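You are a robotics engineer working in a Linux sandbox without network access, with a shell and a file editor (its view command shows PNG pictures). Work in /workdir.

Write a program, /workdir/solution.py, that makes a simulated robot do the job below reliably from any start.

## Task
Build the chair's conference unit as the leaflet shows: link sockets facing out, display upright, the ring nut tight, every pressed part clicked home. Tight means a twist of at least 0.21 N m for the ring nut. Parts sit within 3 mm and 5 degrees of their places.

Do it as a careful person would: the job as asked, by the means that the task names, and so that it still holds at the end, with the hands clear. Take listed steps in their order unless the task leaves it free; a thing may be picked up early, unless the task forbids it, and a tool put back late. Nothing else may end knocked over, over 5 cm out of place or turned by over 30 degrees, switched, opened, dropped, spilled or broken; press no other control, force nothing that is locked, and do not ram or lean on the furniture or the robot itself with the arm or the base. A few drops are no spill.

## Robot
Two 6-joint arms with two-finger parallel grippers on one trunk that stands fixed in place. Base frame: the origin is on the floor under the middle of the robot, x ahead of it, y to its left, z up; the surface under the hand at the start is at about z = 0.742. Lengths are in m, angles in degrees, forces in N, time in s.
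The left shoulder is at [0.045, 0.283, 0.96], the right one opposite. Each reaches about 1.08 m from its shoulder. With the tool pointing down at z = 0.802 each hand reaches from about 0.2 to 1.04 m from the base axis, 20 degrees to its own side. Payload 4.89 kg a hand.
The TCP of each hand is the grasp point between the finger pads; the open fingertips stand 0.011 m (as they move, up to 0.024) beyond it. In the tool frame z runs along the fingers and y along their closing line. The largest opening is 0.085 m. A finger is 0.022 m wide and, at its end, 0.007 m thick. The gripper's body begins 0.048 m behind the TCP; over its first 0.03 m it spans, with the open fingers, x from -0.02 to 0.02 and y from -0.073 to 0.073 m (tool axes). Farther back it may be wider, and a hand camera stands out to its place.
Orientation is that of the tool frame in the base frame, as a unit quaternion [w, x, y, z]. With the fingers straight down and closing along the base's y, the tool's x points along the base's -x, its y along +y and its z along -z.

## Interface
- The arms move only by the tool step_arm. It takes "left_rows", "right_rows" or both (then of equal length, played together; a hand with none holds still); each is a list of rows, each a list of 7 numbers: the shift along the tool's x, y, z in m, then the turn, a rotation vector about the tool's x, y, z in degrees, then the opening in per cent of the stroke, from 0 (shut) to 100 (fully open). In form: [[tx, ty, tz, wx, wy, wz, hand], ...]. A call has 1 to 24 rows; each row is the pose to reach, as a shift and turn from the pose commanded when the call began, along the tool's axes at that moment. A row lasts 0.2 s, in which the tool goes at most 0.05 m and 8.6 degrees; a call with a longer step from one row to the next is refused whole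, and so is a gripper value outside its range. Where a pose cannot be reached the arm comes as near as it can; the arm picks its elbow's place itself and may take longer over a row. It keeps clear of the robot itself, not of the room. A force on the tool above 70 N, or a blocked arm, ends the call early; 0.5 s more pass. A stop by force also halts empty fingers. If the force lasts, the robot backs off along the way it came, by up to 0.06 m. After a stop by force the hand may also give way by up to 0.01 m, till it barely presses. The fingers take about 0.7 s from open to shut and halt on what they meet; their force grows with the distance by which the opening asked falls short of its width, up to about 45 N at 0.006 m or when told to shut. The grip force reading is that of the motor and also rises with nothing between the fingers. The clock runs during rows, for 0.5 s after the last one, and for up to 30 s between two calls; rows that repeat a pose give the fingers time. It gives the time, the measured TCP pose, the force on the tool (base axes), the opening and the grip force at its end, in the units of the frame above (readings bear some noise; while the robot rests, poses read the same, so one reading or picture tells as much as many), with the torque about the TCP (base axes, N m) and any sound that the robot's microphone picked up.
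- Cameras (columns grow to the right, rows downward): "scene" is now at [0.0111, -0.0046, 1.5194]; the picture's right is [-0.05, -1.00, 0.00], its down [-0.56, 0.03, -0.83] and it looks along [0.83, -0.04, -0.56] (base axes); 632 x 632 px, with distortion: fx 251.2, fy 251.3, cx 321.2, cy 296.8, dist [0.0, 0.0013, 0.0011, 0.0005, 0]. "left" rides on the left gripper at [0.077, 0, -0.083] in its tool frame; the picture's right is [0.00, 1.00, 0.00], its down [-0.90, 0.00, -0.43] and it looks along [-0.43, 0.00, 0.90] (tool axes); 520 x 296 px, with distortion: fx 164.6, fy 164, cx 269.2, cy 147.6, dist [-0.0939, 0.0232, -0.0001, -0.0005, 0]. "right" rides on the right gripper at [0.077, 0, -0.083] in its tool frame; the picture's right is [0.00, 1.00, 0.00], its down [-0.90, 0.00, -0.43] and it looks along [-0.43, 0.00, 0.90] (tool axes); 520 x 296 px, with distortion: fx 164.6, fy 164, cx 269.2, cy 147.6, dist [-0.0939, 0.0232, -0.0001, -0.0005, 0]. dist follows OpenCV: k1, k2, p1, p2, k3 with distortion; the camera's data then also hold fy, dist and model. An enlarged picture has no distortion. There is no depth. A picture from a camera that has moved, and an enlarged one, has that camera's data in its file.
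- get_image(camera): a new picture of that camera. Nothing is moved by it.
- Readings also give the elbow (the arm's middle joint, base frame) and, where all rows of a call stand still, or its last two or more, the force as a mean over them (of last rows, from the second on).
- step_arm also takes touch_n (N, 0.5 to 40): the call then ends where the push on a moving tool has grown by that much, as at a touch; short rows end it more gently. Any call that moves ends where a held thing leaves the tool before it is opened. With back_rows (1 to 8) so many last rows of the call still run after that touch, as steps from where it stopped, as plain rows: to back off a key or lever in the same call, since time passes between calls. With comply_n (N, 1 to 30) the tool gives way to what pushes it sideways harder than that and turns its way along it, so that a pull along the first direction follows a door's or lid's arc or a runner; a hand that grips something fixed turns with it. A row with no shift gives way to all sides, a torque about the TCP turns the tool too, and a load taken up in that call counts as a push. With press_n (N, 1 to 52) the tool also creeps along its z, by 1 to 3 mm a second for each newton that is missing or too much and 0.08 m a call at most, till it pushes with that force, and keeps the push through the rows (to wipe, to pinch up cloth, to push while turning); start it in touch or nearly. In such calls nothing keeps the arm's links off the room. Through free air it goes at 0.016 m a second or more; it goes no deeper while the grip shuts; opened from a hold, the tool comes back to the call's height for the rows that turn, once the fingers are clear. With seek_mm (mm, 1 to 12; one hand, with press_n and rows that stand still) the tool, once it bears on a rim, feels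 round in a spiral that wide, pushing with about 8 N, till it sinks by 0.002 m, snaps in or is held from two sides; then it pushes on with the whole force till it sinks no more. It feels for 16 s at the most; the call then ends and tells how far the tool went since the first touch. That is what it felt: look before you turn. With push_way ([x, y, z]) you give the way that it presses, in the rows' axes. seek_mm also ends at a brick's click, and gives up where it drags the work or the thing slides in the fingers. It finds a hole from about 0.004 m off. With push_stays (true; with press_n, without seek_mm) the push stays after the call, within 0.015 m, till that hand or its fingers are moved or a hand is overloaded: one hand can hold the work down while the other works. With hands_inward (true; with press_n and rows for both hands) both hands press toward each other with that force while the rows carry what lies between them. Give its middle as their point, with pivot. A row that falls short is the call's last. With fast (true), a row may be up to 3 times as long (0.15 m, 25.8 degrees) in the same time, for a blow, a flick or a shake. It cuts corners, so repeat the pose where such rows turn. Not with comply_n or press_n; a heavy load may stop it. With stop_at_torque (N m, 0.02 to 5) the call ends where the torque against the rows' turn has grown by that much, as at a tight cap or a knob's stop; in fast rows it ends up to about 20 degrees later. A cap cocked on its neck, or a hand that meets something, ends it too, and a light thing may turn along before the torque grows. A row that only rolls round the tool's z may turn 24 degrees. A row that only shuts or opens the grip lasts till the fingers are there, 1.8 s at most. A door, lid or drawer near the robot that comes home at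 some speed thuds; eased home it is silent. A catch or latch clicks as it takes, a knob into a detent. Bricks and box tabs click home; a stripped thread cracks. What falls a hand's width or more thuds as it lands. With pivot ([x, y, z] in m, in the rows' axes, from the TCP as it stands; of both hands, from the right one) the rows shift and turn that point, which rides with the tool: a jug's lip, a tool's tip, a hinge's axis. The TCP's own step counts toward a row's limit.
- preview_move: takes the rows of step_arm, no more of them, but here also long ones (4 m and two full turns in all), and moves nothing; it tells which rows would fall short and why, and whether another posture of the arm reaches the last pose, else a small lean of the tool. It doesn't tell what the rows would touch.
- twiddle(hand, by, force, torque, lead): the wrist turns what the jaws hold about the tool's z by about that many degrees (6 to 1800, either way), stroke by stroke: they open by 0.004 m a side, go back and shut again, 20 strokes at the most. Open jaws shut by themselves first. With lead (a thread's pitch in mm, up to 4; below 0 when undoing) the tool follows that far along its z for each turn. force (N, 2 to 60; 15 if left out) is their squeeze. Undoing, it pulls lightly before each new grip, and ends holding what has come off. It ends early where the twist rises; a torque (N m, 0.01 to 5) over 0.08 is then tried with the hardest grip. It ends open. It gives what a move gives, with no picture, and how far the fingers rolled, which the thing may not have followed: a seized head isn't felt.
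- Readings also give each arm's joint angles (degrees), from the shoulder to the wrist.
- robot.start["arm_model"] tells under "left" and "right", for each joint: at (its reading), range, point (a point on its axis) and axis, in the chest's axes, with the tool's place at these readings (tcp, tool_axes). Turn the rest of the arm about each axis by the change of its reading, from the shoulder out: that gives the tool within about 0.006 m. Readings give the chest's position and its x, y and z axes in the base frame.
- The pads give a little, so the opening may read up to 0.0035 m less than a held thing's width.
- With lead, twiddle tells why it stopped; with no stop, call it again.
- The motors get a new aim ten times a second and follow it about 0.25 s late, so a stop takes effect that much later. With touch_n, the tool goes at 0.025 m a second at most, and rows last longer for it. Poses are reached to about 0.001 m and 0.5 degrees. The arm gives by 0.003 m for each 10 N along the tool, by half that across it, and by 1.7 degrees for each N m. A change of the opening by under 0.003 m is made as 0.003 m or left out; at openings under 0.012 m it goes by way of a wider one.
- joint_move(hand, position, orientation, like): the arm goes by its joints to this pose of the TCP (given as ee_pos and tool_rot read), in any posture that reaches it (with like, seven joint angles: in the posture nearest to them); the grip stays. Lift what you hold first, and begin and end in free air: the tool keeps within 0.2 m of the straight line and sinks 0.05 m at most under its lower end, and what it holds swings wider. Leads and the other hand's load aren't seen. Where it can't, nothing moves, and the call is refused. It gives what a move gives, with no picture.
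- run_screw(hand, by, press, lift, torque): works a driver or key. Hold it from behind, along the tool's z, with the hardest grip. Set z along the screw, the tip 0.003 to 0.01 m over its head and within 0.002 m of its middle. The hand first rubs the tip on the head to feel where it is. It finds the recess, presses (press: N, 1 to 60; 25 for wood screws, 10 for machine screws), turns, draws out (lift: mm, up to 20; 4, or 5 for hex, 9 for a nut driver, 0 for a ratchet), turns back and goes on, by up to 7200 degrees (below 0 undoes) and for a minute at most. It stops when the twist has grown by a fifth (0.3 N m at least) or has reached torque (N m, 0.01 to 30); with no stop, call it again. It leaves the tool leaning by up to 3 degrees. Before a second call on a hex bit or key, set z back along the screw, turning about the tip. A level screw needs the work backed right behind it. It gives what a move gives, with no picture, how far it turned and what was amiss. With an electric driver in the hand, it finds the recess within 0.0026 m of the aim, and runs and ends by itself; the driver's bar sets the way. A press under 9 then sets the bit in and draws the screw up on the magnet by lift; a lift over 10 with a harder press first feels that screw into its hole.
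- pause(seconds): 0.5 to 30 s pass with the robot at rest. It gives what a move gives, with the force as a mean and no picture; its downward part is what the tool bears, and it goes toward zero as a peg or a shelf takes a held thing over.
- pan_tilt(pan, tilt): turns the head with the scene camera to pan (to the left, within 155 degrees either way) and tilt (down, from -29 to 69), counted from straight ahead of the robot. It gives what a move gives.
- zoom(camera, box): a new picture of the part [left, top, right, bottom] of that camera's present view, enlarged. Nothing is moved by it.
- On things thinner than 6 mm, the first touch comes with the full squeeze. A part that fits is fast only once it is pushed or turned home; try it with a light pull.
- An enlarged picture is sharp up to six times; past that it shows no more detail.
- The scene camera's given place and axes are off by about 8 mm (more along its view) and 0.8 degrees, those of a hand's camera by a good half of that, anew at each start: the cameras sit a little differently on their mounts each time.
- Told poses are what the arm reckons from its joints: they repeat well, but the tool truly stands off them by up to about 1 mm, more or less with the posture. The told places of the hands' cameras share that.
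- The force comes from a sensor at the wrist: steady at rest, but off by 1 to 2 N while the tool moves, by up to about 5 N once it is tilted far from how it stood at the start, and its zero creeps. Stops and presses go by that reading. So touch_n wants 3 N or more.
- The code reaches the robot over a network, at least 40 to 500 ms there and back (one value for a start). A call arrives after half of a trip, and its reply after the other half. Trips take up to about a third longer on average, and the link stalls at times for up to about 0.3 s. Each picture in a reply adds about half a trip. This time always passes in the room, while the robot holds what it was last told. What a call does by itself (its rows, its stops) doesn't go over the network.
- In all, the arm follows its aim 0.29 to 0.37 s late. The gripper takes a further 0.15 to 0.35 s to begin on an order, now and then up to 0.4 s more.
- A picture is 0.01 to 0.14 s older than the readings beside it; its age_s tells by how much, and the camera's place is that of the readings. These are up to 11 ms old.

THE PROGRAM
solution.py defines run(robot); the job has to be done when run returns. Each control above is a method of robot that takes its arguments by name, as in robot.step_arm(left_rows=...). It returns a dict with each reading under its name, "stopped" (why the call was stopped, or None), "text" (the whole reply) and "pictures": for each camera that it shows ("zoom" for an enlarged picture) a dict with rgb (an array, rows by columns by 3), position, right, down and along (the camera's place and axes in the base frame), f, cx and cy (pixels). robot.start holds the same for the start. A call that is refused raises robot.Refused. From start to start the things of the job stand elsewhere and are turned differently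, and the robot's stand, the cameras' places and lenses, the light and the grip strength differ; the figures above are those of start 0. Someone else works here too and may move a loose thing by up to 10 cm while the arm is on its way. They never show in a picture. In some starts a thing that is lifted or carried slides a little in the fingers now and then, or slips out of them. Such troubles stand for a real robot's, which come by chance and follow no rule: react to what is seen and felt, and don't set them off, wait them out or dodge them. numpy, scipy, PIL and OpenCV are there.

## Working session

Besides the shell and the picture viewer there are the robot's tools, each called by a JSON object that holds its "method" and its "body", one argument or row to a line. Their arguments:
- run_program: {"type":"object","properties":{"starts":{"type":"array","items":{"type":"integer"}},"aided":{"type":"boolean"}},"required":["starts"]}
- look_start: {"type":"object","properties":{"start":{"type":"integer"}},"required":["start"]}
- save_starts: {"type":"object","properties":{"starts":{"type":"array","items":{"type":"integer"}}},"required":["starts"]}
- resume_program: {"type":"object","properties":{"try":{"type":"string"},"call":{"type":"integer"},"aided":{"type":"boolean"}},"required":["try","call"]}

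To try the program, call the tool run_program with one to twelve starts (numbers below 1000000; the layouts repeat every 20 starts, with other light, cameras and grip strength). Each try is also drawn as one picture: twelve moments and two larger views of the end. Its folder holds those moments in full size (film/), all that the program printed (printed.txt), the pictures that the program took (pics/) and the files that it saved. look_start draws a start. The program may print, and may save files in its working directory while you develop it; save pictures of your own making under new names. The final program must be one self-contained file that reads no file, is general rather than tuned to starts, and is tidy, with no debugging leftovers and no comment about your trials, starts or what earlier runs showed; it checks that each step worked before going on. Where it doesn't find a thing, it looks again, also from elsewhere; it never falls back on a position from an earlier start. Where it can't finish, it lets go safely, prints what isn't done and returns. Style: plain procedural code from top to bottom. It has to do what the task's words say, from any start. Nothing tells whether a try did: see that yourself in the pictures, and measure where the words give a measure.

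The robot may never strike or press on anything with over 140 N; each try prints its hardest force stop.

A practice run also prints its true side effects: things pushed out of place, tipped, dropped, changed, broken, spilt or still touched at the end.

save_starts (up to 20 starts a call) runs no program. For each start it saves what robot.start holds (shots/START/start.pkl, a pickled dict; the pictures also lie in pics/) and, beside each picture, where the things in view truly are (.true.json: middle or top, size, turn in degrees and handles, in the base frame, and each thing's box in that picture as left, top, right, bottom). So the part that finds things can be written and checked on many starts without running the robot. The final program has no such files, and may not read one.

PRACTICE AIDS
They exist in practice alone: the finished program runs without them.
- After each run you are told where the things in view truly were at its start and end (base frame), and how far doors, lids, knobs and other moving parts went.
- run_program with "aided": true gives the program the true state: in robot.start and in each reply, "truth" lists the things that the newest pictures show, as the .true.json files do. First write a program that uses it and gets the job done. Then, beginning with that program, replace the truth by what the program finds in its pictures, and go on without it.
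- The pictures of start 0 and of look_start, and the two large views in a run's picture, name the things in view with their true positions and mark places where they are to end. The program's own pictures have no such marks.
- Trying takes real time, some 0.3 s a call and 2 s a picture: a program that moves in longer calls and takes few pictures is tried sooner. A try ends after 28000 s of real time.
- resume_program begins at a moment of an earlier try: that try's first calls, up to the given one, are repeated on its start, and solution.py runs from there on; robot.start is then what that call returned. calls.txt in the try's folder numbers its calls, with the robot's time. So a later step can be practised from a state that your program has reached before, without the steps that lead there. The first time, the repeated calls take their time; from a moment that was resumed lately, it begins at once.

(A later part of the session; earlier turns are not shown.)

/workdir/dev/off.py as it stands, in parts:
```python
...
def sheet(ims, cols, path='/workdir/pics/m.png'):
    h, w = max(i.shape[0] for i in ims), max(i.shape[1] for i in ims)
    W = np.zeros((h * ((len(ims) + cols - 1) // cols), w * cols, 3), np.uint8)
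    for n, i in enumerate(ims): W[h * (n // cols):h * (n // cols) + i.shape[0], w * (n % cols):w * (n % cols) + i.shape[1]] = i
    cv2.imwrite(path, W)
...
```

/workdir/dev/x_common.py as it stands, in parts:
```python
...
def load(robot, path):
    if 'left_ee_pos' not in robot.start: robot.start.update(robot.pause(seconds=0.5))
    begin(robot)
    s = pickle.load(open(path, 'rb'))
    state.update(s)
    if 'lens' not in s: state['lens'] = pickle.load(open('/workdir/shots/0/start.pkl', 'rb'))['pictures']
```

{"method": "run_program", "body": {
  "starts": [30,31,32,33,34,35,36,37,38,39],
  "aided": true
}}

```text
start 30: the program ran to its end; ended at 16 s after 12 calls; force stops 0; side effects: none; picture: runs/013_start30/film.png
truly, at the start (base frame, m): unit shell middle [0.845, -0.029, 0.768], turned -106.0 degrees; steel ballast middle [0.954, -0.119, 0.753], turned -104.0 degrees; main board middle [0.828, 0.191, 0.751], turned -114.0 degrees; link socket block middle [0.866, -0.305, 0.752], turned -96.0 degrees; link socket block middle [0.962, -0.295, 0.752], turned -104.0 degrees; loudspeaker driver middle [0.943, -0.478, 0.757], turned -126.0 degrees; top cover middle [1.014, 0.186, 0.753], turned -106.0 degrees; display module middle [0.92, 0.311, 0.749], turned -109.0 degrees; ring nut middle [0.87, -0.203, 0.747], turned -139.0 degrees; speaker grille middle [0.806, -0.306, 0.749], turned -98.0 degrees; green vote key middle [0.729, -0.214, 0.748], turned -106.0 degrees; yellow vote key middle [0.825, -0.248, 0.748], turned -105.0 degrees; orange vote key middle [0.864, -0.251, 0.748], turned -68.0 degrees; blue priority key middle [0.646, -0.333, 0.748], turned -77.0 degrees; red talk key middle [0.672, -0.273, 0.748], turned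 -95.0 degrees; volume knob middle [0.791, -0.367, 0.75], turned -139.0 degrees
truly, at the end (base frame, m): unit shell middle [0.845, -0.029, 0.768], turned -106.0 degrees; steel ballast middle [0.954, -0.119, 0.753], turned -104.0 degrees; main board middle [0.828, 0.191, 0.751], turned -114.0 degrees; link socket block middle [0.866, -0.305, 0.752], turned -96.0 degrees; link socket block middle [0.962, -0.295, 0.752], turned -104.0 degrees; loudspeaker driver middle [0.943, -0.478, 0.757], turned -126.0 degrees; top cover middle [1.014, 0.186, 0.753], turned -106.0 degrees; display module middle [0.92, 0.311, 0.749], turned -109.0 degrees; ring nut middle [0.87, -0.203, 0.747], turned -139.0 degrees; speaker grille middle [0.806, -0.306, 0.749], turned -98.0 degrees; green vote key middle [0.729, -0.214, 0.748], turned -106.0 degrees; yellow vote key middle [0.825, -0.248, 0.748], turned -105.0 degrees; orange vote key middle [0.864, -0.251, 0.748], turned -68.0 degrees; blue priority key middle [0.646, -0.333, 0.748], turned -77.0 degrees; red talk key middle [0.672, -0.273, 0.748], turned -95.0 degrees; volume knob middle [0.791, -0.367, 0.75], turned -139.0 degrees
  park           t=3.4 F [ 0.3  0.2 -0.3] T [-0.01, 0.01, 0.0] gap 85.3 gf 0.0 
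  park           t=6.0 F [0.2 0.2 0.1] T [-0.02, 0.03, 0.01] gap 85.3 gf 0.0 
dict_keys([])
  over           t=11.8 F [ 0.7 -0.2 -0.4] T [0.02, 0.09, -0.01] gap 85.3 gf 0.2 
  over           t=15.5 F [-0.1 -0.4  0.6] T [0.05, -0.02, 0.0] gap 85.3 gf 0.0 
real 10.985547304153442 {'name': 'unit shell', 'centre': [0.845, -0.029, 0.768], 'size': [0.2, 0.163, 0.053], 'yaw': -106.0, 'tilt': 0, 'foot_top_z': [0.742, 0.795]}

start 31: the program ran to its end; ended at 20 s after 12 calls; force stops 0; side effects: none; picture: runs/013_start31/film.png
truly, at the start (base frame, m): unit shell middle [0.857, 0.104, 0.768], turned -87.0 degrees; steel ballast middle [0.972, -0.098, 0.753], turned -65.0 degrees; main board middle [0.739, 0.313, 0.751], turned -97.0 degrees; link socket block middle [1.008, -0.2, 0.752], turned -47.0 degrees; link socket block middle [0.9, -0.28, 0.752], turned -103.0 degrees; loudspeaker driver middle [0.999, -0.317, 0.757], turned -71.0 degrees; top cover middle [0.972, 0.336, 0.753], turned -92.0 degrees; display module middle [0.852, 0.381, 0.749], turned -113.0 degrees; ring nut middle [0.842, -0.052, 0.747], turned -99.0 degrees; speaker grille middle [0.869, -0.127, 0.749], turned -105.0 degrees; green vote key middle [0.759, -0.128, 0.748], turned -98.0 degrees; yellow vote key middle [0.773, -0.227, 0.748], turned -96.0 degrees; blue priority key middle [0.691, -0.165, 0.748], turned -110.0 degrees; red talk key middle [0.688, -0.316, 0.748], turned -95.0 degrees; volume knob middle [0.723, -0.224, 0.75], turned -82.0 degrees; short gooseneck middle [0.685, 0.097, 0.751], turned 98.0 degrees
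truly, at the end (base frame, m): unit shell middle [0.857, 0.104, 0.768], turned -87.0 degrees; steel ballast middle [0.972, -0.098, 0.753], turned -65.0 degrees; main board middle [0.739, 0.313, 0.751], turned -97.0 degrees; link socket block middle [1.008, -0.2, 0.752], turned -47.0 degrees; link socket block middle [0.9, -0.28, 0.752], turned -103.0 degrees; loudspeaker driver middle [0.999, -0.317, 0.757], turned -71.0 degrees; top cover middle [0.972, 0.336, 0.753], turned -92.0 degrees; display module middle [0.852, 0.381, 0.749], turned -113.0 degrees; ring nut middle [0.842, -0.052, 0.747], turned -99.0 degrees; speaker grille middle [0.869, -0.127, 0.749], turned -105.0 degrees; green vote key middle [0.759, -0.128, 0.748], turned -98.0 degrees; yellow vote key middle [0.773, -0.227, 0.748], turned -96.0 degrees; orange vote key middle [0.77, -0.032, 0.748], turned -74.0 degrees; blue priority key middle [0.691, -0.165, 0.748], turned -110.0 degrees; red talk key middle [0.688, -0.316, 0.748], turned -95.0 degrees; volume knob middle [0.723, -0.224, 0.75], turned -82.0 degrees
  park           t=3.1 F [0.2 0.4 0.3] T [-0.03, 0.03, -0.01] gap 85.1 gf 0.1 
  park           t=6.3 F [ 0.3 -0.2 -0.3] T [-0.01, 0.04, 0.0] gap 85.1 gf 0.1 
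dict_keys([])
  over           t=14.2 F [-0.4  0.3 -0.3] T [-0.05, -0.05, 0.01] gap 85.1 gf 0.0 
  over           t=19.0 F [ 0.  -0.6  0. ] T [0.05, -0.01, -0.03] gap 85.1 gf 0.2 
real 13.213196277618408 {'name': 'unit shell', 'centre': [0.857, 0.104, 0.768], 'size': [0.2, 0.163, 0.053], 'yaw': -87.0, 'tilt': 0, 'foot_top_z': [0.742, 0.795]}

start 32: the program ran to its end; ended at 16 s after 12 calls; force stops 0; side effects: none; picture: runs/013_start32/film.png
truly, at the start (base frame, m): unit shell middle [0.905, 0.116, 0.768], turned -107.0 degrees; steel ballast middle [0.982, -0.088, 0.753], turned -126.0 degrees; main board middle [0.742, 0.257, 0.751], turned -88.0 degrees; link socket block middle [1.003, -0.158, 0.752], turned -94.0 degrees; link socket block middle [0.94, -0.229, 0.752], turned -116.0 degrees; loudspeaker driver middle [0.927, -0.288, 0.757], turned -113.0 degrees; top cover middle [0.961, 0.393, 0.753], turned -84.0 degrees; display module middle [0.758, 0.452, 0.749], turned -73.0 degrees; ring nut middle [0.917, -0.055, 0.747], turned -102.0 degrees; speaker grille middle [0.875, -0.157, 0.749], turned -89.0 degrees; green vote key middle [0.857, -0.091, 0.748], turned -106.0 degrees; yellow vote key middle [0.768, -0.098, 0.748], turned -105.0 degrees; orange vote key middle [0.842, -0.056, 0.748], turned -97.0 degrees; blue priority key middle [0.798, -0.273, 0.748], turned -83.0 degrees; red talk key middle [0.751, -0.285, 0.748], turned -84.0 degrees; volume knob middle [0.823, -0.229, 0.75], turned -78.0 degrees
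truly, at the end (base frame, m): unit shell middle [0.905, 0.116, 0.768], turned -107.0 degrees; steel ballast middle [0.982, -0.088, 0.753], turned -126.0 degrees; main board middle [0.742, 0.257, 0.751], turned -88.0 degrees; link socket block middle [1.003, -0.158, 0.752], turned -94.0 degrees; link socket block middle [0.94, -0.229, 0.752], turned -116.0 degrees; loudspeaker driver middle [0.927, -0.288, 0.757], turned -113.0 degrees; top cover middle [0.961, 0.393, 0.753], turned -84.0 degrees; display module middle [0.758, 0.452, 0.749], turned -73.0 degrees; ring nut middle [0.917, -0.055, 0.747], turned -102.0 degrees; speaker grille middle [0.875, -0.157, 0.749], turned -89.0 degrees; green vote key middle [0.857, -0.091, 0.748], turned -106.0 degrees; yellow vote key middle [0.768, -0.098, 0.748], turned -105.0 degrees; orange vote key middle [0.842, -0.056, 0.748], turned -97.0 degrees; blue priority key middle [0.798, -0.273, 0.748], turned -83.0 degrees; red talk key middle [0.751, -0.285, 0.748], turned -84.0 degrees; volume knob middle [0.823, -0.229, 0.75], turned -78.0 degrees
  park           t=2.9 F [ 0.3 -0.4  0. ] T [0.08, 0.03, 0.0] gap 85.3 gf 0.1 
  park           t=5.8 F [-0.5 -0.2  0.2] T [0.02, -0.07, -0.01] gap 85.3 gf 0.2 
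dict_keys([])
  over           t=11.3 F [0.  0.  0.2] T [0.0, -0.02, 0.01] gap 85.3 gf 0.0 
  over           t=15.6 F [-0.2  0.1 -0.2] T [-0.02, -0.05, 0.0] gap 85.3 gf 0.0 
real 11.485931873321533 {'name': 'unit shell', 'centre': [0.905, 0.116, 0.768], 'size': [0.2, 0.163, 0.053], 'yaw': -107.0, 'tilt': 0, 'foot_top_z': [0.742, 0.795]}

start 33: the program ran to its end; ended at 17 s after 12 calls; force stops 0; side effects: none; picture: runs/013_start33/film.png
truly, at the start (base frame, m): unit shell middle [0.877, 0.046, 0.768], turned -93.0 degrees; steel ballast middle [0.93, -0.147, 0.753], turned -70.0 degrees; main board middle [0.789, 0.246, 0.751], turned -109.0 degrees; link socket block middle [1.011, -0.172, 0.752], turned -102.0 degrees; link socket block middle [0.982, -0.245, 0.752], turned -76.0 degrees; loudspeaker driver middle [0.969, -0.373, 0.757], turned -83.0 degrees; top cover middle [0.966, 0.295, 0.753], turned -112.0 degrees; display module middle [0.775, 0.388, 0.749], turned -115.0 degrees; ring nut middle [0.836, -0.164, 0.747], turned -99.0 degrees; speaker grille middle [0.84, -0.244, 0.749], turned -105.0 degrees; green vote key middle [0.835, -0.12, 0.748], turned -64.0 degrees; yellow vote key middle [0.638, -0.138, 0.748], turned -87.0 degrees; orange vote key middle [0.776, -0.084, 0.748], turned -70.0 degrees; blue priority key middle [0.676, -0.196, 0.748], turned -70.0 degrees; red talk key middle [0.651, -0.305, 0.748], turned -70.0 degrees; volume knob middle [0.871, -0.329, 0.75], turned -90.0 degrees
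truly, at the end (base frame, m): unit shell middle [0.877, 0.046, 0.768], turned -93.0 degrees; steel ballast middle [0.93, -0.147, 0.753], turned -70.0 degrees; main board middle [0.789, 0.246, 0.751], turned -109.0 degrees; link socket block middle [1.011, -0.172, 0.752], turned -102.0 degrees; link socket block middle [0.982, -0.245, 0.752], turned -76.0 degrees; loudspeaker driver middle [0.969, -0.373, 0.757], turned -83.0 degrees; top cover middle [0.966, 0.295, 0.753], turned -112.0 degrees; display module middle [0.775, 0.388, 0.749], turned -115.0 degrees; ring nut middle [0.836, -0.164, 0.747], turned -99.0 degrees; speaker grille middle [0.84, -0.244, 0.749], turned -105.0 degrees; green vote key middle [0.835, -0.12, 0.748], turned -64.0 degrees; yellow vote key middle [0.638, -0.138, 0.748], turned -87.0 degrees; orange vote key middle [0.776, -0.084, 0.748], turned -70.0 degrees; blue priority key middle [0.676, -0.196, 0.748], turned -70.0 degrees; red talk key middle [0.651, -0.305, 0.748], turned -70.0 degrees; volume knob middle [0.871, -0.329, 0.75], turned -90.0 degrees
  park           t=3.5 F [ 0.  -0.7  0.5] T [0.1, 0.01, 0.0] gap 85.2 gf 0.0 
  park           t=6.5 F [ 0.3 -0.1 -0.6] T [0.02, 0.03, -0.01] gap 85.2 gf 0.0 
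dict_keys([])
  over           t=12.4 F [ 0.  -0.6 -0.3] T [0.08, 0.0, 0.0] gap 85.2 gf 0.1 
  over           t=16.6 F [-0.4  0.1 -0.7] T [-0.01, -0.06, -0.01] gap 85.2 gf 0.0 
real 12.356917381286621 {'name': 'unit shell', 'centre': [0.877, 0.046, 0.768], 'size': [0.2, 0.163, 0.053], 'yaw': -93.0, 'tilt': 0, 'foot_top_z': [0.742, 0.795]}

start 34: the program ran to its end; ended at 16 s after 12 calls; force stops 0; side effects: none; picture: runs/013_start34/film.png
truly, at the start (base frame, m): unit shell middle [0.874, -0.027, 0.768], turned -104.0 degrees; steel ballast middle [0.924, -0.276, 0.753], turned -68.0 degrees; main board middle [0.755, 0.105, 0.751], turned -110.0 degrees; link socket block middle [0.93, -0.35, 0.752], turned -97.0 degrees; link socket block middle [0.833, -0.435, 0.752], turned -108.0 degrees; loudspeaker driver middle [0.973, -0.451, 0.757], turned -77.0 degrees; top cover middle [1.015, 0.212, 0.753], turned -93.0 degrees; display module middle [0.814, 0.268, 0.749], turned -119.0 degrees; ring nut middle [0.832, -0.238, 0.747], turned -141.0 degrees; speaker grille middle [0.832, -0.318, 0.749], turned -117.0 degrees; green vote key middle [0.882, -0.184, 0.748], turned -94.0 degrees; yellow vote key middle [0.71, -0.302, 0.748], turned -79.0 degrees; orange vote key middle [0.788, -0.19, 0.748], turned -82.0 degrees; blue priority key middle [0.633, -0.276, 0.748], turned -106.0 degrees; red talk key middle [0.719, -0.474, 0.748], turned -101.0 degrees; volume knob middle [0.759, -0.367, 0.75], turned -112.0 degrees
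truly, at the end (base frame, m): unit shell middle [0.874, -0.027, 0.768], turned -104.0 degrees; steel ballast middle [0.924, -0.276, 0.753], turned -68.0 degrees; main board middle [0.755, 0.105, 0.751], turned -110.0 degrees; link socket block middle [0.93, -0.35, 0.752], turned -97.0 degrees; link socket block middle [0.833, -0.435, 0.752], turned -108.0 degrees; loudspeaker driver middle [0.973, -0.451, 0.757], turned -77.0 degrees; top cover middle [1.015, 0.212, 0.753], turned -93.0 degrees; display module middle [0.814, 0.268, 0.749], turned -119.0 degrees; ring nut middle [0.832, -0.238, 0.747], turned -141.0 degrees; speaker grille middle [0.832, -0.318, 0.749], turned -117.0 degrees; green vote key middle [0.882, -0.184, 0.748], turned -94.0 degrees; yellow vote key middle [0.71, -0.302, 0.748], turned -79.0 degrees; orange vote key middle [0.788, -0.19, 0.748], turned -82.0 degrees; blue priority key middle [0.633, -0.276, 0.748], turned -106.0 degrees; red talk key middle [0.719, -0.474, 0.748], turned -101.0 degrees; volume knob middle [0.759, -0.367, 0.75], turned -112.0 degrees
  park           t=3.3 F [ 0.3 -0.4 -0.2] T [0.05, 0.03, -0.01] gap 85.1 gf 0.1 
  park           t=5.6 F [-0.3  0.2 -0.2] T [-0.02, -0.04, 0.0] gap 85.1 gf 0.1 
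dict_keys([])
  over           t=12.1 F [-0.3  0.1 -0.1] T [-0.04, -0.05, -0.01] gap 85.1 gf 0.0 
  over           t=16.1 F [-0.7  0.3 -0.2] T [-0.03, -0.1, -0.02] gap 85.1 gf 0.0 
real 12.18746566772461 {'name': 'unit shell', 'centre': [0.874, -0.027, 0.768], 'size': [0.2, 0.163, 0.053], 'yaw': -104.0, 'tilt': 0, 'foot_top_z': [0.742, 0.795]}

start 35: the program ran to its end; ended at 16 s after 12 calls; force stops 0; side effects: none; picture: runs/013_start35/film.png
truly, at the start (base frame, m): unit shell middle [0.865, 0.156, 0.768], turned -91.0 degrees; steel ballast middle [0.939, -0.022, 0.753], turned -48.0 degrees; main board middle [0.662, 0.309, 0.751], turned -82.0 degrees; link socket block middle [0.88, -0.023, 0.752], turned -57.0 degrees; link socket block middle [0.964, -0.081, 0.752], turned -113.0 degrees; loudspeaker driver middle [1.015, -0.187, 0.757], turned -113.0 degrees; top cover middle [0.912, 0.457, 0.753], turned -63.0 degrees; display module middle [0.685, 0.472, 0.749], turned -54.0 degrees; ring nut middle [0.823, -0.001, 0.747], turned -95.0 degrees; speaker grille middle [0.875, -0.093, 0.749], turned -90.0 degrees; green vote key middle [0.817, -0.075, 0.748], turned -66.0 degrees; yellow vote key middle [0.806, -0.142, 0.748], turned -69.0 degrees; orange vote key middle [0.779, 0.014, 0.748], turned -77.0 degrees; blue priority key middle [0.73, -0.156, 0.748], turned -110.0 degrees; red talk key middle [0.67, -0.154, 0.748], turned -96.0 degrees; volume knob middle [0.732, -0.106, 0.75], turned -76.0 degrees
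truly, at the end (base frame, m): unit shell middle [0.865, 0.156, 0.768], turned -91.0 degrees; steel ballast middle [0.939, -0.022, 0.753], turned -48.0 degrees; main board middle [0.662, 0.309, 0.751], turned -82.0 degrees; link socket block middle [0.88, -0.023, 0.752], turned -57.0 degrees; link socket block middle [0.964, -0.081, 0.752], turned -113.0 degrees; loudspeaker driver middle [1.015, -0.187, 0.757], turned -113.0 degrees; top cover middle [0.912, 0.457, 0.753], turned -63.0 degrees; display module middle [0.685, 0.472, 0.749], turned -54.0 degrees; ring nut middle [0.823, -0.001, 0.747], turned -95.0 degrees; speaker grille middle [0.875, -0.093, 0.749], turned -90.0 degrees; green vote key middle [0.817, -0.075, 0.748], turned -66.0 degrees; yellow vote key middle [0.806, -0.142, 0.748], turned -69.0 degrees; orange vote key middle [0.779, 0.014, 0.748], turned -77.0 degrees; blue priority key middle [0.73, -0.156, 0.748], turned -110.0 degrees; red talk key middle [0.67, -0.154, 0.748], turned -96.0 degrees; volume knob middle [0.732, -0.106, 0.75], turned -76.0 degrees
  park           t=2.8 F [0.4 0.  0.1] T [0.02, 0.04, 0.0] gap 85.2 gf 0.1 
  park           t=5.9 F [0.9 0.2 0.7] T [-0.04, 0.13, 0.0] gap 85.2 gf 0.0 
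dict_keys([])
  over           t=11.4 F [0.3 0.1 0.6] T [-0.01, 0.04, 0.0] gap 85.2 gf 0.0 
  over           t=15.7 F [ 0.3 -0.7  0.1] T [0.09, 0.04, -0.01] gap 85.2 gf 0.0 
real 12.202744960784912 {'name': 'unit shell', 'centre': [0.865, 0.156, 0.768], 'size': [0.2, 0.163, 0.053], 'yaw': -91.0, 'tilt': 0, 'foot_top_z': [0.742, 0.795]}

start 36: the program ran to its end; ended at 18 s after 12 calls; force stops 0; side effects: none; picture: runs/013_start36/film.png
truly, at the start (base frame, m): unit shell middle [0.877, -0.016, 0.768], turned -134.0 degrees; steel ballast middle [0.938, -0.233, 0.753], turned -97.0 degrees; main board middle [0.81, 0.207, 0.751], turned -104.0 degrees; link socket block middle [1.015, -0.256, 0.752], turned -110.0 degrees; link socket block middle [0.881, -0.284, 0.752], turned -116.0 degrees; loudspeaker driver middle [0.958, -0.4, 0.757], turned -119.0 degrees; top cover middle [0.988, 0.236, 0.753], turned -96.0 degrees; display module middle [0.804, 0.339, 0.749], turned -88.0 degrees; ring nut middle [0.839, -0.201, 0.747], turned -106.0 degrees; speaker grille middle [0.813, -0.276, 0.749], turned -126.0 degrees; green vote key middle [0.757, -0.228, 0.748], turned -128.0 degrees; yellow vote key middle [0.799, -0.333, 0.748], turned -100.0 degrees; orange vote key middle [0.759, -0.163, 0.748], turned -111.0 degrees; blue priority key middle [0.699, -0.248, 0.748], turned -126.0 degrees; red talk key middle [0.744, -0.426, 0.748], turned -112.0 degrees; volume knob middle [0.763, -0.369, 0.75], turned -106.0 degrees
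truly, at the end (base frame, m): unit shell middle [0.877, -0.016, 0.768], turned -134.0 degrees; steel ballast middle [0.938, -0.233, 0.753], turned -97.0 degrees; main board middle [0.81, 0.207, 0.751], turned -104.0 degrees; link socket block middle [1.015, -0.256, 0.752], turned -110.0 degrees; link socket block middle [0.881, -0.284, 0.752], turned -116.0 degrees; loudspeaker driver middle [0.958, -0.4, 0.757], turned -119.0 degrees; top cover middle [0.988, 0.236, 0.753], turned -96.0 degrees; display module middle [0.804, 0.339, 0.749], turned -88.0 degrees; ring nut middle [0.839, -0.201, 0.747], turned -106.0 degrees; speaker grille middle [0.813, -0.276, 0.749], turned -126.0 degrees; green vote key middle [0.757, -0.228, 0.748], turned -128.0 degrees; yellow vote key middle [0.799, -0.333, 0.748], turned -100.0 degrees; orange vote key middle [0.759, -0.163, 0.748], turned -111.0 degrees; blue priority key middle [0.699, -0.248, 0.748], turned -126.0 degrees; red talk key middle [0.744, -0.426, 0.748], turned -112.0 degrees; volume knob middle [0.763, -0.369, 0.75], turned -106.0 degrees
  park           t=3.6 F [ 0.2 -0.5  0.1] T [0.08, 0.02, 0.0] gap 85.2 gf 0.0 
  park           t=6.3 F [ 0.3  0.2 -0.7] T [-0.01, 0.06, 0.0] gap 85.2 gf 0.1 
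dict_keys([])
  over           t=13.4 F [0.3 0.5 0.1] T [-0.07, 0.06, -0.01] gap 85.2 gf 0.1 
  over           t=17.6 F [-0.5 -0.6 -0.9] T [0.09, -0.06, 0.0] gap 85.2 gf 0.0 
real 12.29687237739563 {'name': 'unit shell', 'centre': [0.877, -0.016, 0.768], 'size': [0.2, 0.163, 0.053], 'yaw': -134.0, 'tilt': 0, 'foot_top_z': [0.742, 0.795]}

start 37: the program ran to its end; ended at 14 s after 12 calls; force stops 0; side effects: none; picture: runs/013_start37/film.png
truly, at the start (base frame, m): unit shell middle [0.747, 0.385, 0.768], turned -79.0 degrees; steel ballast middle [0.898, 0.201, 0.753], turned -88.0 degrees; main board middle [0.64, 0.544, 0.751], turned -80.0 degrees; link socket block middle [1.007, 0.152, 0.752], turned -62.0 degrees; link socket block middle [0.93, 0.126, 0.752], turned -111.0 degrees; loudspeaker driver middle [0.974, -0.002, 0.757], turned -83.0 degrees; top cover middle [0.746, 0.672, 0.753], turned -70.0 degrees; display module middle [0.514, 0.651, 0.749], turned -80.0 degrees; ring nut middle [0.76, 0.245, 0.747], turned -51.0 degrees; speaker grille middle [0.831, 0.181, 0.749], turned -54.0 degrees; green vote key middle [0.658, 0.243, 0.748], turned -74.0 degrees; yellow vote key middle [0.699, 0.12, 0.748], turned -61.0 degrees; orange vote key middle [0.708, 0.196, 0.748], turned -80.0 degrees; blue priority key middle [0.816, 0.106, 0.748], turned -67.0 degrees; red talk key middle [0.723, -0.053, 0.748], turned -71.0 degrees; volume knob middle [0.887, 0.031, 0.75], turned -75.0 degrees
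truly, at the end (base frame, m): unit shell middle [0.747, 0.385, 0.768], turned -79.0 degrees; steel ballast middle [0.898, 0.201, 0.753], turned -88.0 degrees; main board middle [0.64, 0.544, 0.751], turned -80.0 degrees; link socket block middle [1.007, 0.152, 0.752], turned -62.0 degrees; link socket block middle [0.93, 0.126, 0.752], turned -111.0 degrees; loudspeaker driver middle [0.974, -0.002, 0.757], turned -83.0 degrees; top cover middle [0.746, 0.672, 0.753], turned -70.0 degrees; display module middle [0.514, 0.651, 0.749], turned -80.0 degrees; ring nut middle [0.76, 0.245, 0.747], turned -51.0 degrees; speaker grille middle [0.831, 0.181, 0.749], turned -54.0 degrees; green vote key middle [0.658, 0.243, 0.748], turned -74.0 degrees; yellow vote key middle [0.699, 0.12, 0.748], turned -61.0 degrees; orange vote key middle [0.708, 0.196, 0.748], turned -80.0 degrees; blue priority key middle [0.816, 0.106, 0.748], turned -67.0 degrees; red talk key middle [0.723, -0.053, 0.748], turned -71.0 degrees; volume knob middle [0.887, 0.031, 0.75], turned -75.0 degrees
  park           t=1.7 F [ 0.  -0.1 -0.5] T [0.03, -0.01, 0.0] gap 85.1 gf 0.0 
  park           t=5.3 F [-0.3  0.5  0.1] T [-0.07, -0.04, -0.01] gap 85.1 gf 0.0 
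dict_keys([])
  over           t=9.6 F [-0.5  0.1  0. ] T [-0.03, -0.09, 0.0] gap 85.1 gf 0.0 
  over           t=14.4 F [-0.5 -0.2  0.1] T [0.03, -0.1, 0.0] gap 85.1 gf 0.2 
real 11.173909664154053 {'name': 'unit shell', 'centre': [0.747, 0.385, 0.768], 'size': [0.2, 0.163, 0.053], 'yaw': -79.0, 'tilt': 0, 'foot_top_z': [0.742, 0.795]}

start 38: the program ran to its end; ended at 16 s after 12 calls; force stops 0; side effects: none; picture: runs/013_start38/film.png
truly, at the start (base frame, m): unit shell middle [0.855, 0.229, 0.768], turned -80.0 degrees; steel ballast middle [0.931, 0.064, 0.753], turned -68.0 degrees; main board middle [0.647, 0.422, 0.751], turned -78.0 degrees; link socket block middle [0.975, 0.0, 0.752], turned -31.0 degrees; link socket block middle [0.918, -0.031, 0.752], turned -81.0 degrees; loudspeaker driver middle [0.936, -0.12, 0.757], turned -76.0 degrees; top cover middle [0.834, 0.484, 0.753], turned -93.0 degrees; display module middle [0.667, 0.558, 0.749], turned -91.0 degrees; ring nut middle [0.836, 0.083, 0.747], turned -87.0 degrees; speaker grille middle [0.849, -0.005, 0.749], turned -103.0 degrees; green vote key middle [0.672, 0.077, 0.748], turned -51.0 degrees; yellow vote key middle [0.677, -0.022, 0.748], turned -100.0 degrees; orange vote key middle [0.711, 0.084, 0.748], turned -58.0 degrees; blue priority key middle [0.667, -0.064, 0.748], turned -53.0 degrees; red talk key middle [0.736, -0.196, 0.748], turned -56.0 degrees; volume knob middle [0.835, -0.105, 0.75], turned -61.0 degrees
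truly, at the end (base frame, m): unit shell middle [0.855, 0.229, 0.768], turned -80.0 degrees; steel ballast middle [0.931, 0.064, 0.753], turned -68.0 degrees; main board middle [0.647, 0.422, 0.751], turned -78.0 degrees; link socket block middle [0.975, 0.0, 0.752], turned -31.0 degrees; link socket block middle [0.918, -0.031, 0.752], turned -81.0 degrees; loudspeaker driver middle [0.936, -0.12, 0.757], turned -76.0 degrees; top cover middle [0.834, 0.484, 0.753], turned -93.0 degrees; display module middle [0.667, 0.558, 0.749], turned -91.0 degrees; ring nut middle [0.836, 0.083, 0.747], turned -87.0 degrees; speaker grille middle [0.849, -0.005, 0.749], turned -103.0 degrees; green vote key middle [0.672, 0.077, 0.748], turned -51.0 degrees; yellow vote key middle [0.677, -0.022, 0.748], turned -100.0 degrees; orange vote key middle [0.711, 0.084, 0.748], turned -58.0 degrees; blue priority key middle [0.667, -0.064, 0.748], turned -53.0 degrees; red talk key middle [0.736, -0.196, 0.748], turned -56.0 degrees; volume knob middle [0.835, -0.105, 0.75], turned -61.0 degrees
  park           t=2.2 F [ 0.3 -0.4  0.1] T [0.08, 0.04, -0.01] gap 85.2 gf 0.1 
  park           t=5.6 F [ 0.1 -0.2 -0.2] T [0.03, 0.05, 0.01] gap 85.2 gf 0.0 
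dict_keys([])
  over           t=11.2 F [ 0.6 -0.5 -0.2] T [0.07, 0.09, 0.01] gap 85.2 gf 0.0 
  over           t=16.0 F [0.1 0.  0.3] T [0.01, 0.02, 0.02] gap 85.2 gf 0.1 
real 11.707364082336426 {'name': 'unit shell', 'centre': [0.855, 0.229, 0.768], 'size': [0.2, 0.163, 0.053], 'yaw': -80.0, 'tilt': 0, 'foot_top_z': [0.742, 0.795]}

start 39: the program ran to its end; ended at 16 s after 12 calls; force stops 0; side effects: none; picture: runs/013_start39/film.png
truly, at the start (base frame, m): unit shell middle [0.886, 0.012, 0.768], turned -88.0 degrees; steel ballast middle [0.907, -0.172, 0.753], turned -97.0 degrees; main board middle [0.742, 0.238, 0.751], turned -96.0 degrees; link socket block middle [0.91, -0.277, 0.752], turned -63.0 degrees; link socket block middle [0.973, -0.305, 0.752], turned -79.0 degrees; loudspeaker driver middle [0.959, -0.43, 0.757], turned -132.0 degrees; top cover middle [0.961, 0.245, 0.753], turned -107.0 degrees; display module middle [0.818, 0.378, 0.749], turned -125.0 degrees; ring nut middle [0.843, -0.14, 0.747], turned -100.0 degrees; speaker grille middle [0.824, -0.263, 0.749], turned -111.0 degrees; green vote key middle [0.723, -0.164, 0.748], turned -70.0 degrees; yellow vote key middle [0.763, -0.223, 0.748], turned -87.0 degrees; orange vote key middle [0.844, -0.197, 0.748], turned -123.0 degrees; blue priority key middle [0.699, -0.215, 0.748], turned -103.0 degrees; red talk key middle [0.685, -0.302, 0.748], turned -95.0 degrees; volume knob middle [0.799, -0.327, 0.75], turned -122.0 degrees
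truly, at the end (base frame, m): unit shell middle [0.886, 0.012, 0.768], turned -88.0 degrees; steel ballast middle [0.907, -0.172, 0.753], turned -97.0 degrees; main board middle [0.742, 0.238, 0.751], turned -96.0 degrees; link socket block middle [0.91, -0.277, 0.752], turned -63.0 degrees; link socket block middle [0.973, -0.305, 0.752], turned -79.0 degrees; loudspeaker driver middle [0.959, -0.43, 0.757], turned -132.0 degrees; top cover middle [0.961, 0.245, 0.753], turned -107.0 degrees; display module middle [0.818, 0.378, 0.749], turned -125.0 degrees; ring nut middle [0.843, -0.14, 0.747], turned -100.0 degrees; speaker grille middle [0.824, -0.263, 0.749], turned -111.0 degrees; green vote key middle [0.723, -0.164, 0.748], turned -70.0 degrees; yellow vote key middle [0.763, -0.223, 0.748], turned -87.0 degrees; orange vote key middle [0.844, -0.197, 0.748], turned -123.0 degrees; blue priority key middle [0.699, -0.215, 0.748], turned -103.0 degrees; red talk key middle [0.685, -0.302, 0.748], turned -95.0 degrees; volume knob middle [0.799, -0.327, 0.75], turned -122.0 degrees
  park           t=3.4 F [ 0.4 -0.2 -0.2] T [0.03, 0.06, 0.0] gap 85.3 gf 0.2 
  park           t=5.6 F [ 0.5 -0.3 -0.4] T [0.03, 0.07, 0.0] gap 85.3 gf 0.0 
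dict_keys([])
  over           t=11.6 F [-0.6  0.6 -0.8] T [-0.09, -0.09, 0.0] gap 85.3 gf 0.1 
  over           t=15.8 F [ 0.2 -0.3  0.2] T [0.04, 0.02, 0.0] gap 85.3 gf 0.0 
real 11.944409370422363 {'name': 'unit shell', 'centre': [0.886, 0.012, 0.768], 'size': [0.2, 0.163, 0.053], 'yaw': -88.0, 'tilt': 0, 'foot_top_z': [0.742, 0.795]}
```

```bash
cd /workdir; ls -l --time-style=full-iso runs/013_*/data.pkl | awk '{print $7,$9}'; cat > dev/ds.py <<'EOF'
exec(open('/workdir/dev/off.py').read())
def data(s):
    return pickle.load(open(glob.glob('/workdir/runs/01[23]_start%d/data.pkl' % s)[0], 'rb'))
EOF
python3 - <<'EOF'
exec(open('/workdir/dev/ds.py').read())
for s in (20,21):
    D=data(s)
    for tag,c,p in D['pics']: print(c,p['f'],p['cx'],p['cy'],p['rgb'].shape,p['position'],p['along'])
ims=[]
for s in (20,27,36):
    D=data(s); ims.append(cv2.resize(np.hstack([p['rgb'][:,:,::-1] for t,c,p in D['pics'][:4]]),None,fx=0.75,fy=0.75,interpolation=cv2.INTER_AREA))
sheet(ims,1)
EOF
```

```text
21:37:56.230132096 runs/013_start30/data.pkl
21:37:31.160030700 runs/013_start31/data.pkl
21:37:44.562015204 runs/013_start32/data.pkl
21:37:29.806072261 runs/013_start33/data.pkl
21:37:28.602014621 runs/013_start34/data.pkl
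21:37:30.042312697 runs/013_start35/data.pkl
21:37:58.470015713 runs/013_start36/data.pkl
21:37:44.314968636 runs/013_start37/data.pkl
21:37:45.296730957 runs/013_start38/data.pkl
21:37:43.338015160 runs/013_start39/data.pkl
scene 1342.0 1222.4 316.9 (632, 632, 3) [0.   0.01 1.5 ] [ 0.69  0.06 -0.72]
scene 1342.0 618.3 316.5 (632, 632, 3) [0.   0.01 1.5 ] [ 0.69  0.06 -0.72]
scene 1344.6 13.5 316.3 (632, 632, 3) [0.   0.01 1.5 ] [ 0.69  0.06 -0.72]
scene 1345.5 -590.9 316.7 (632, 632, 3) [0.   0.01 1.5 ] [ 0.69  0.06 -0.72]
left 241.5 258.1 224.0 (295, 520, 3) [0.73 0.33 1.12] [ 0.43 -0.06 -0.9 ]
right 241.5 258.1 224.0 (295, 520, 3) [ 0.73 -0.28  1.12] [ 0.42  0.09 -0.9 ]
scene 1341.6 1221.8 316.8 (632, 632, 3) [0.   0.01 1.5 ] [ 0.69  0.06 -0.72]
scene 1343.5 618.4 316.3 (632, 632, 3) [0.   0.01 1.5 ] [ 0.69  0.06 -0.72]
scene 1345.3 13.4 316.3 (632, 632, 3) [0.   0.01 1.5 ] [ 0.69  0.06 -0.72]
scene 1345.3 -590.6 316.8 (632, 632, 3) [0.   0.01 1.5 ] [ 0.69  0.06 -0.72]
left 241.5 258.1 224.0 (295, 520, 3) [0.75 0.37 1.12] [ 0.42 -0.03 -0.91]
right 241.5 258.1 224.0 (295, 520, 3) [ 0.75 -0.24  1.12] [ 0.42  0.11 -0.9 ]
```

View /workdir/pics/m.png

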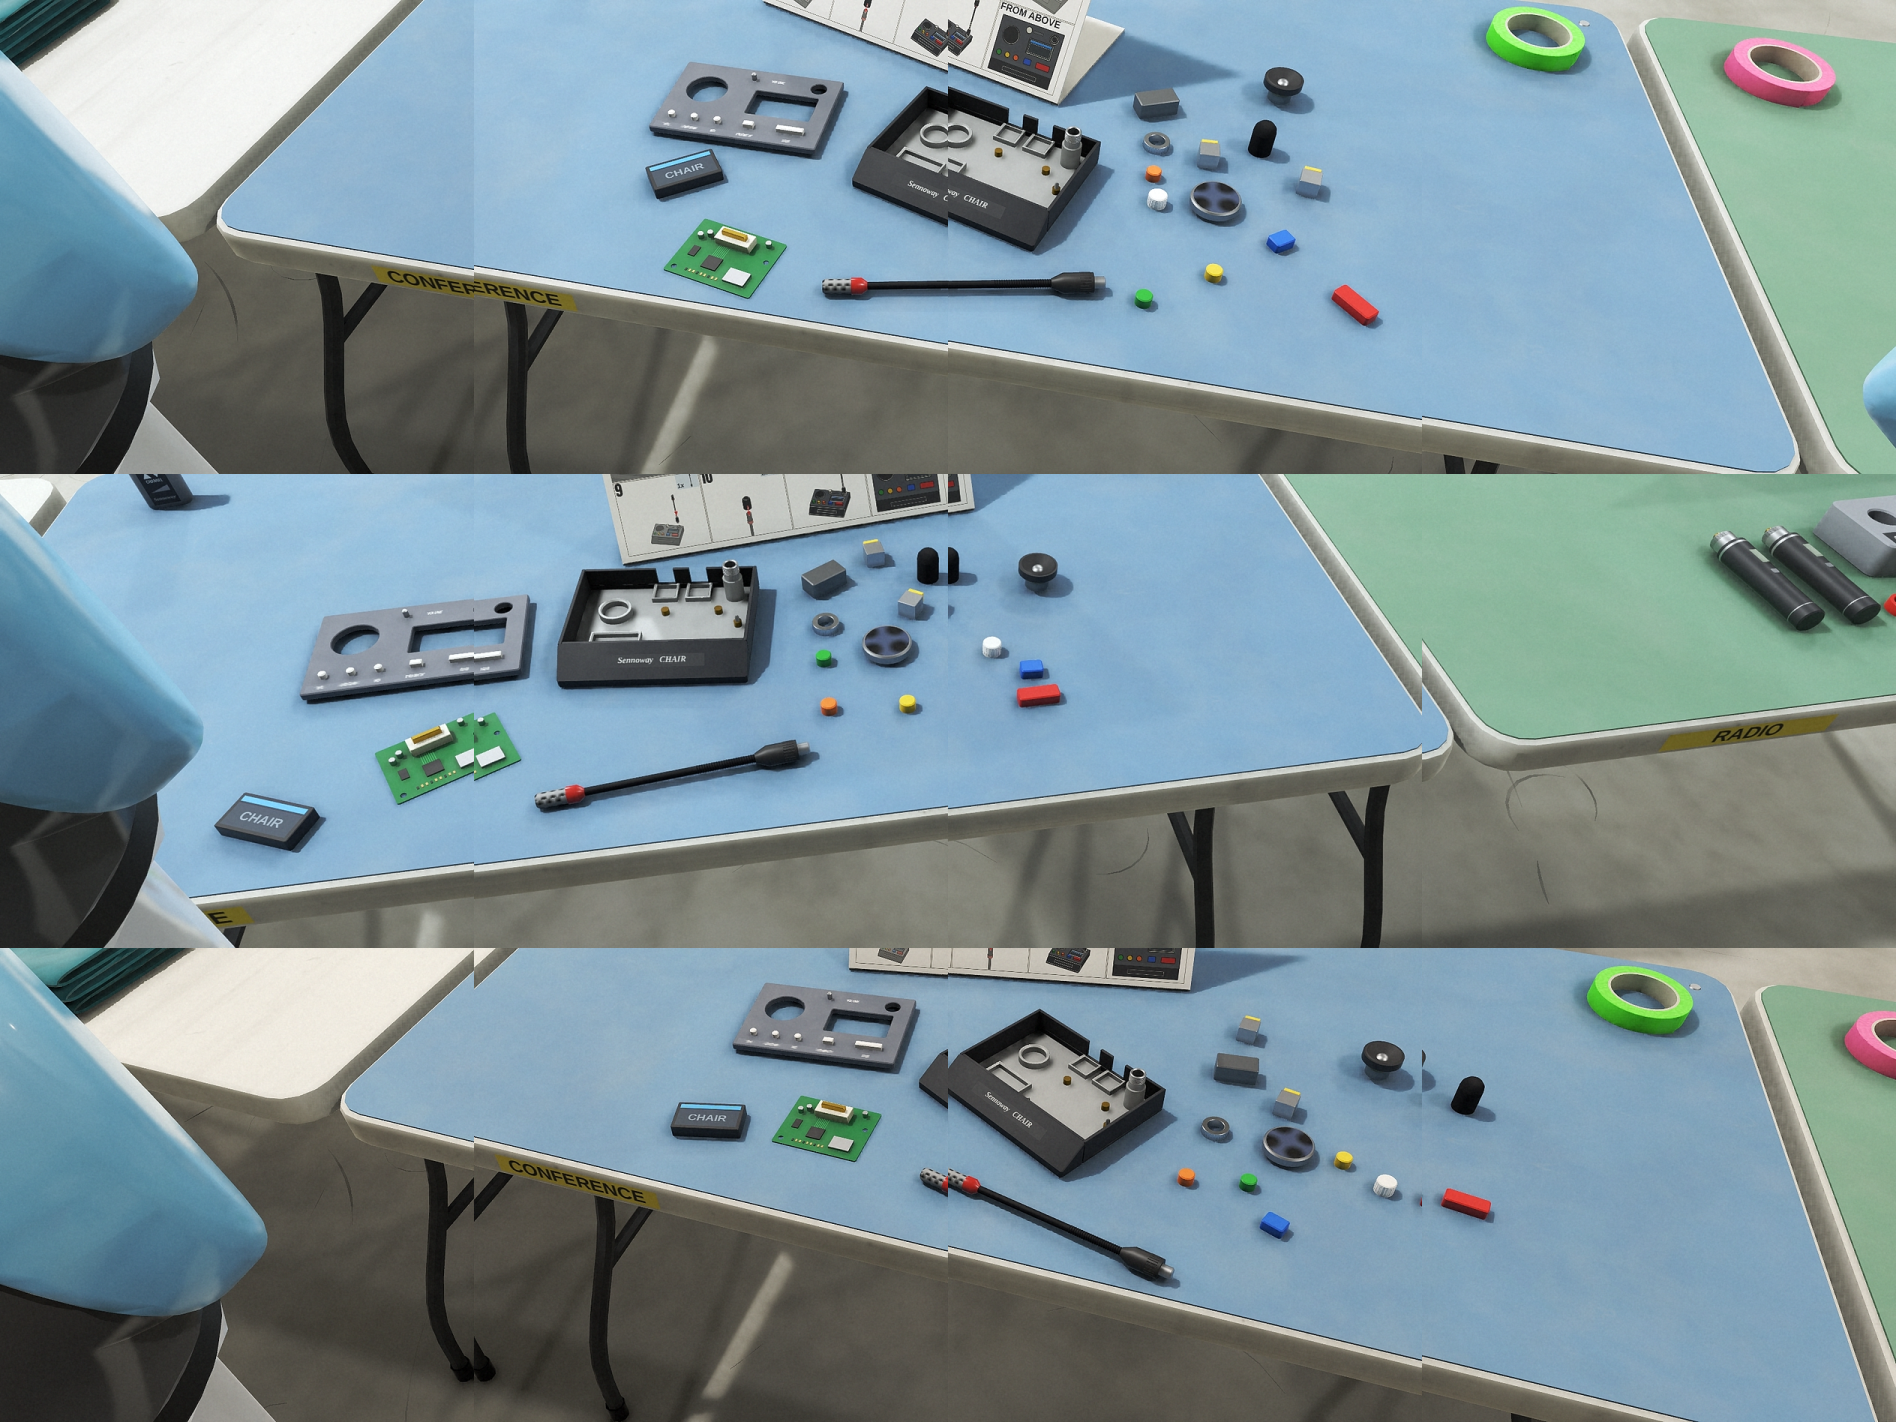

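```bash
cd /workdir; python3 - <<'EOF'
exec(open('/workdir/dev/ds.py').read())
ims=[]
for s in range(20,30):
    D=data(s)
    for t,c,p in D['pics'][4:]: ims.append(cv2.resize(p['rgb'][::-1,::-1,::-1],None,fx=0.92,fy=0.92,interpolation=cv2.INTER_AREA))
sheet(ims,4)
ims=[]
for s in range(20,40):
    D=data(s); im=np.hstack([p['rgb'][:480,14:-14,::-1] for t,c,p in D['pics'][:4]])
    sh=[t for t in D['truth'].values() if t['name']=='unit shell'][0]
    u=int(1240-(sh['centre'][1]-0.08)*1150)
    ims.append(cv2.resize(im[:,max(0,u-600):u+600],None,fx=0.52,fy=0.52,interpolation=cv2.INTER_AREA))
sheet(ims,3,'/workdir/pics/m2.png')
EOF
```

```text
(no output)
```

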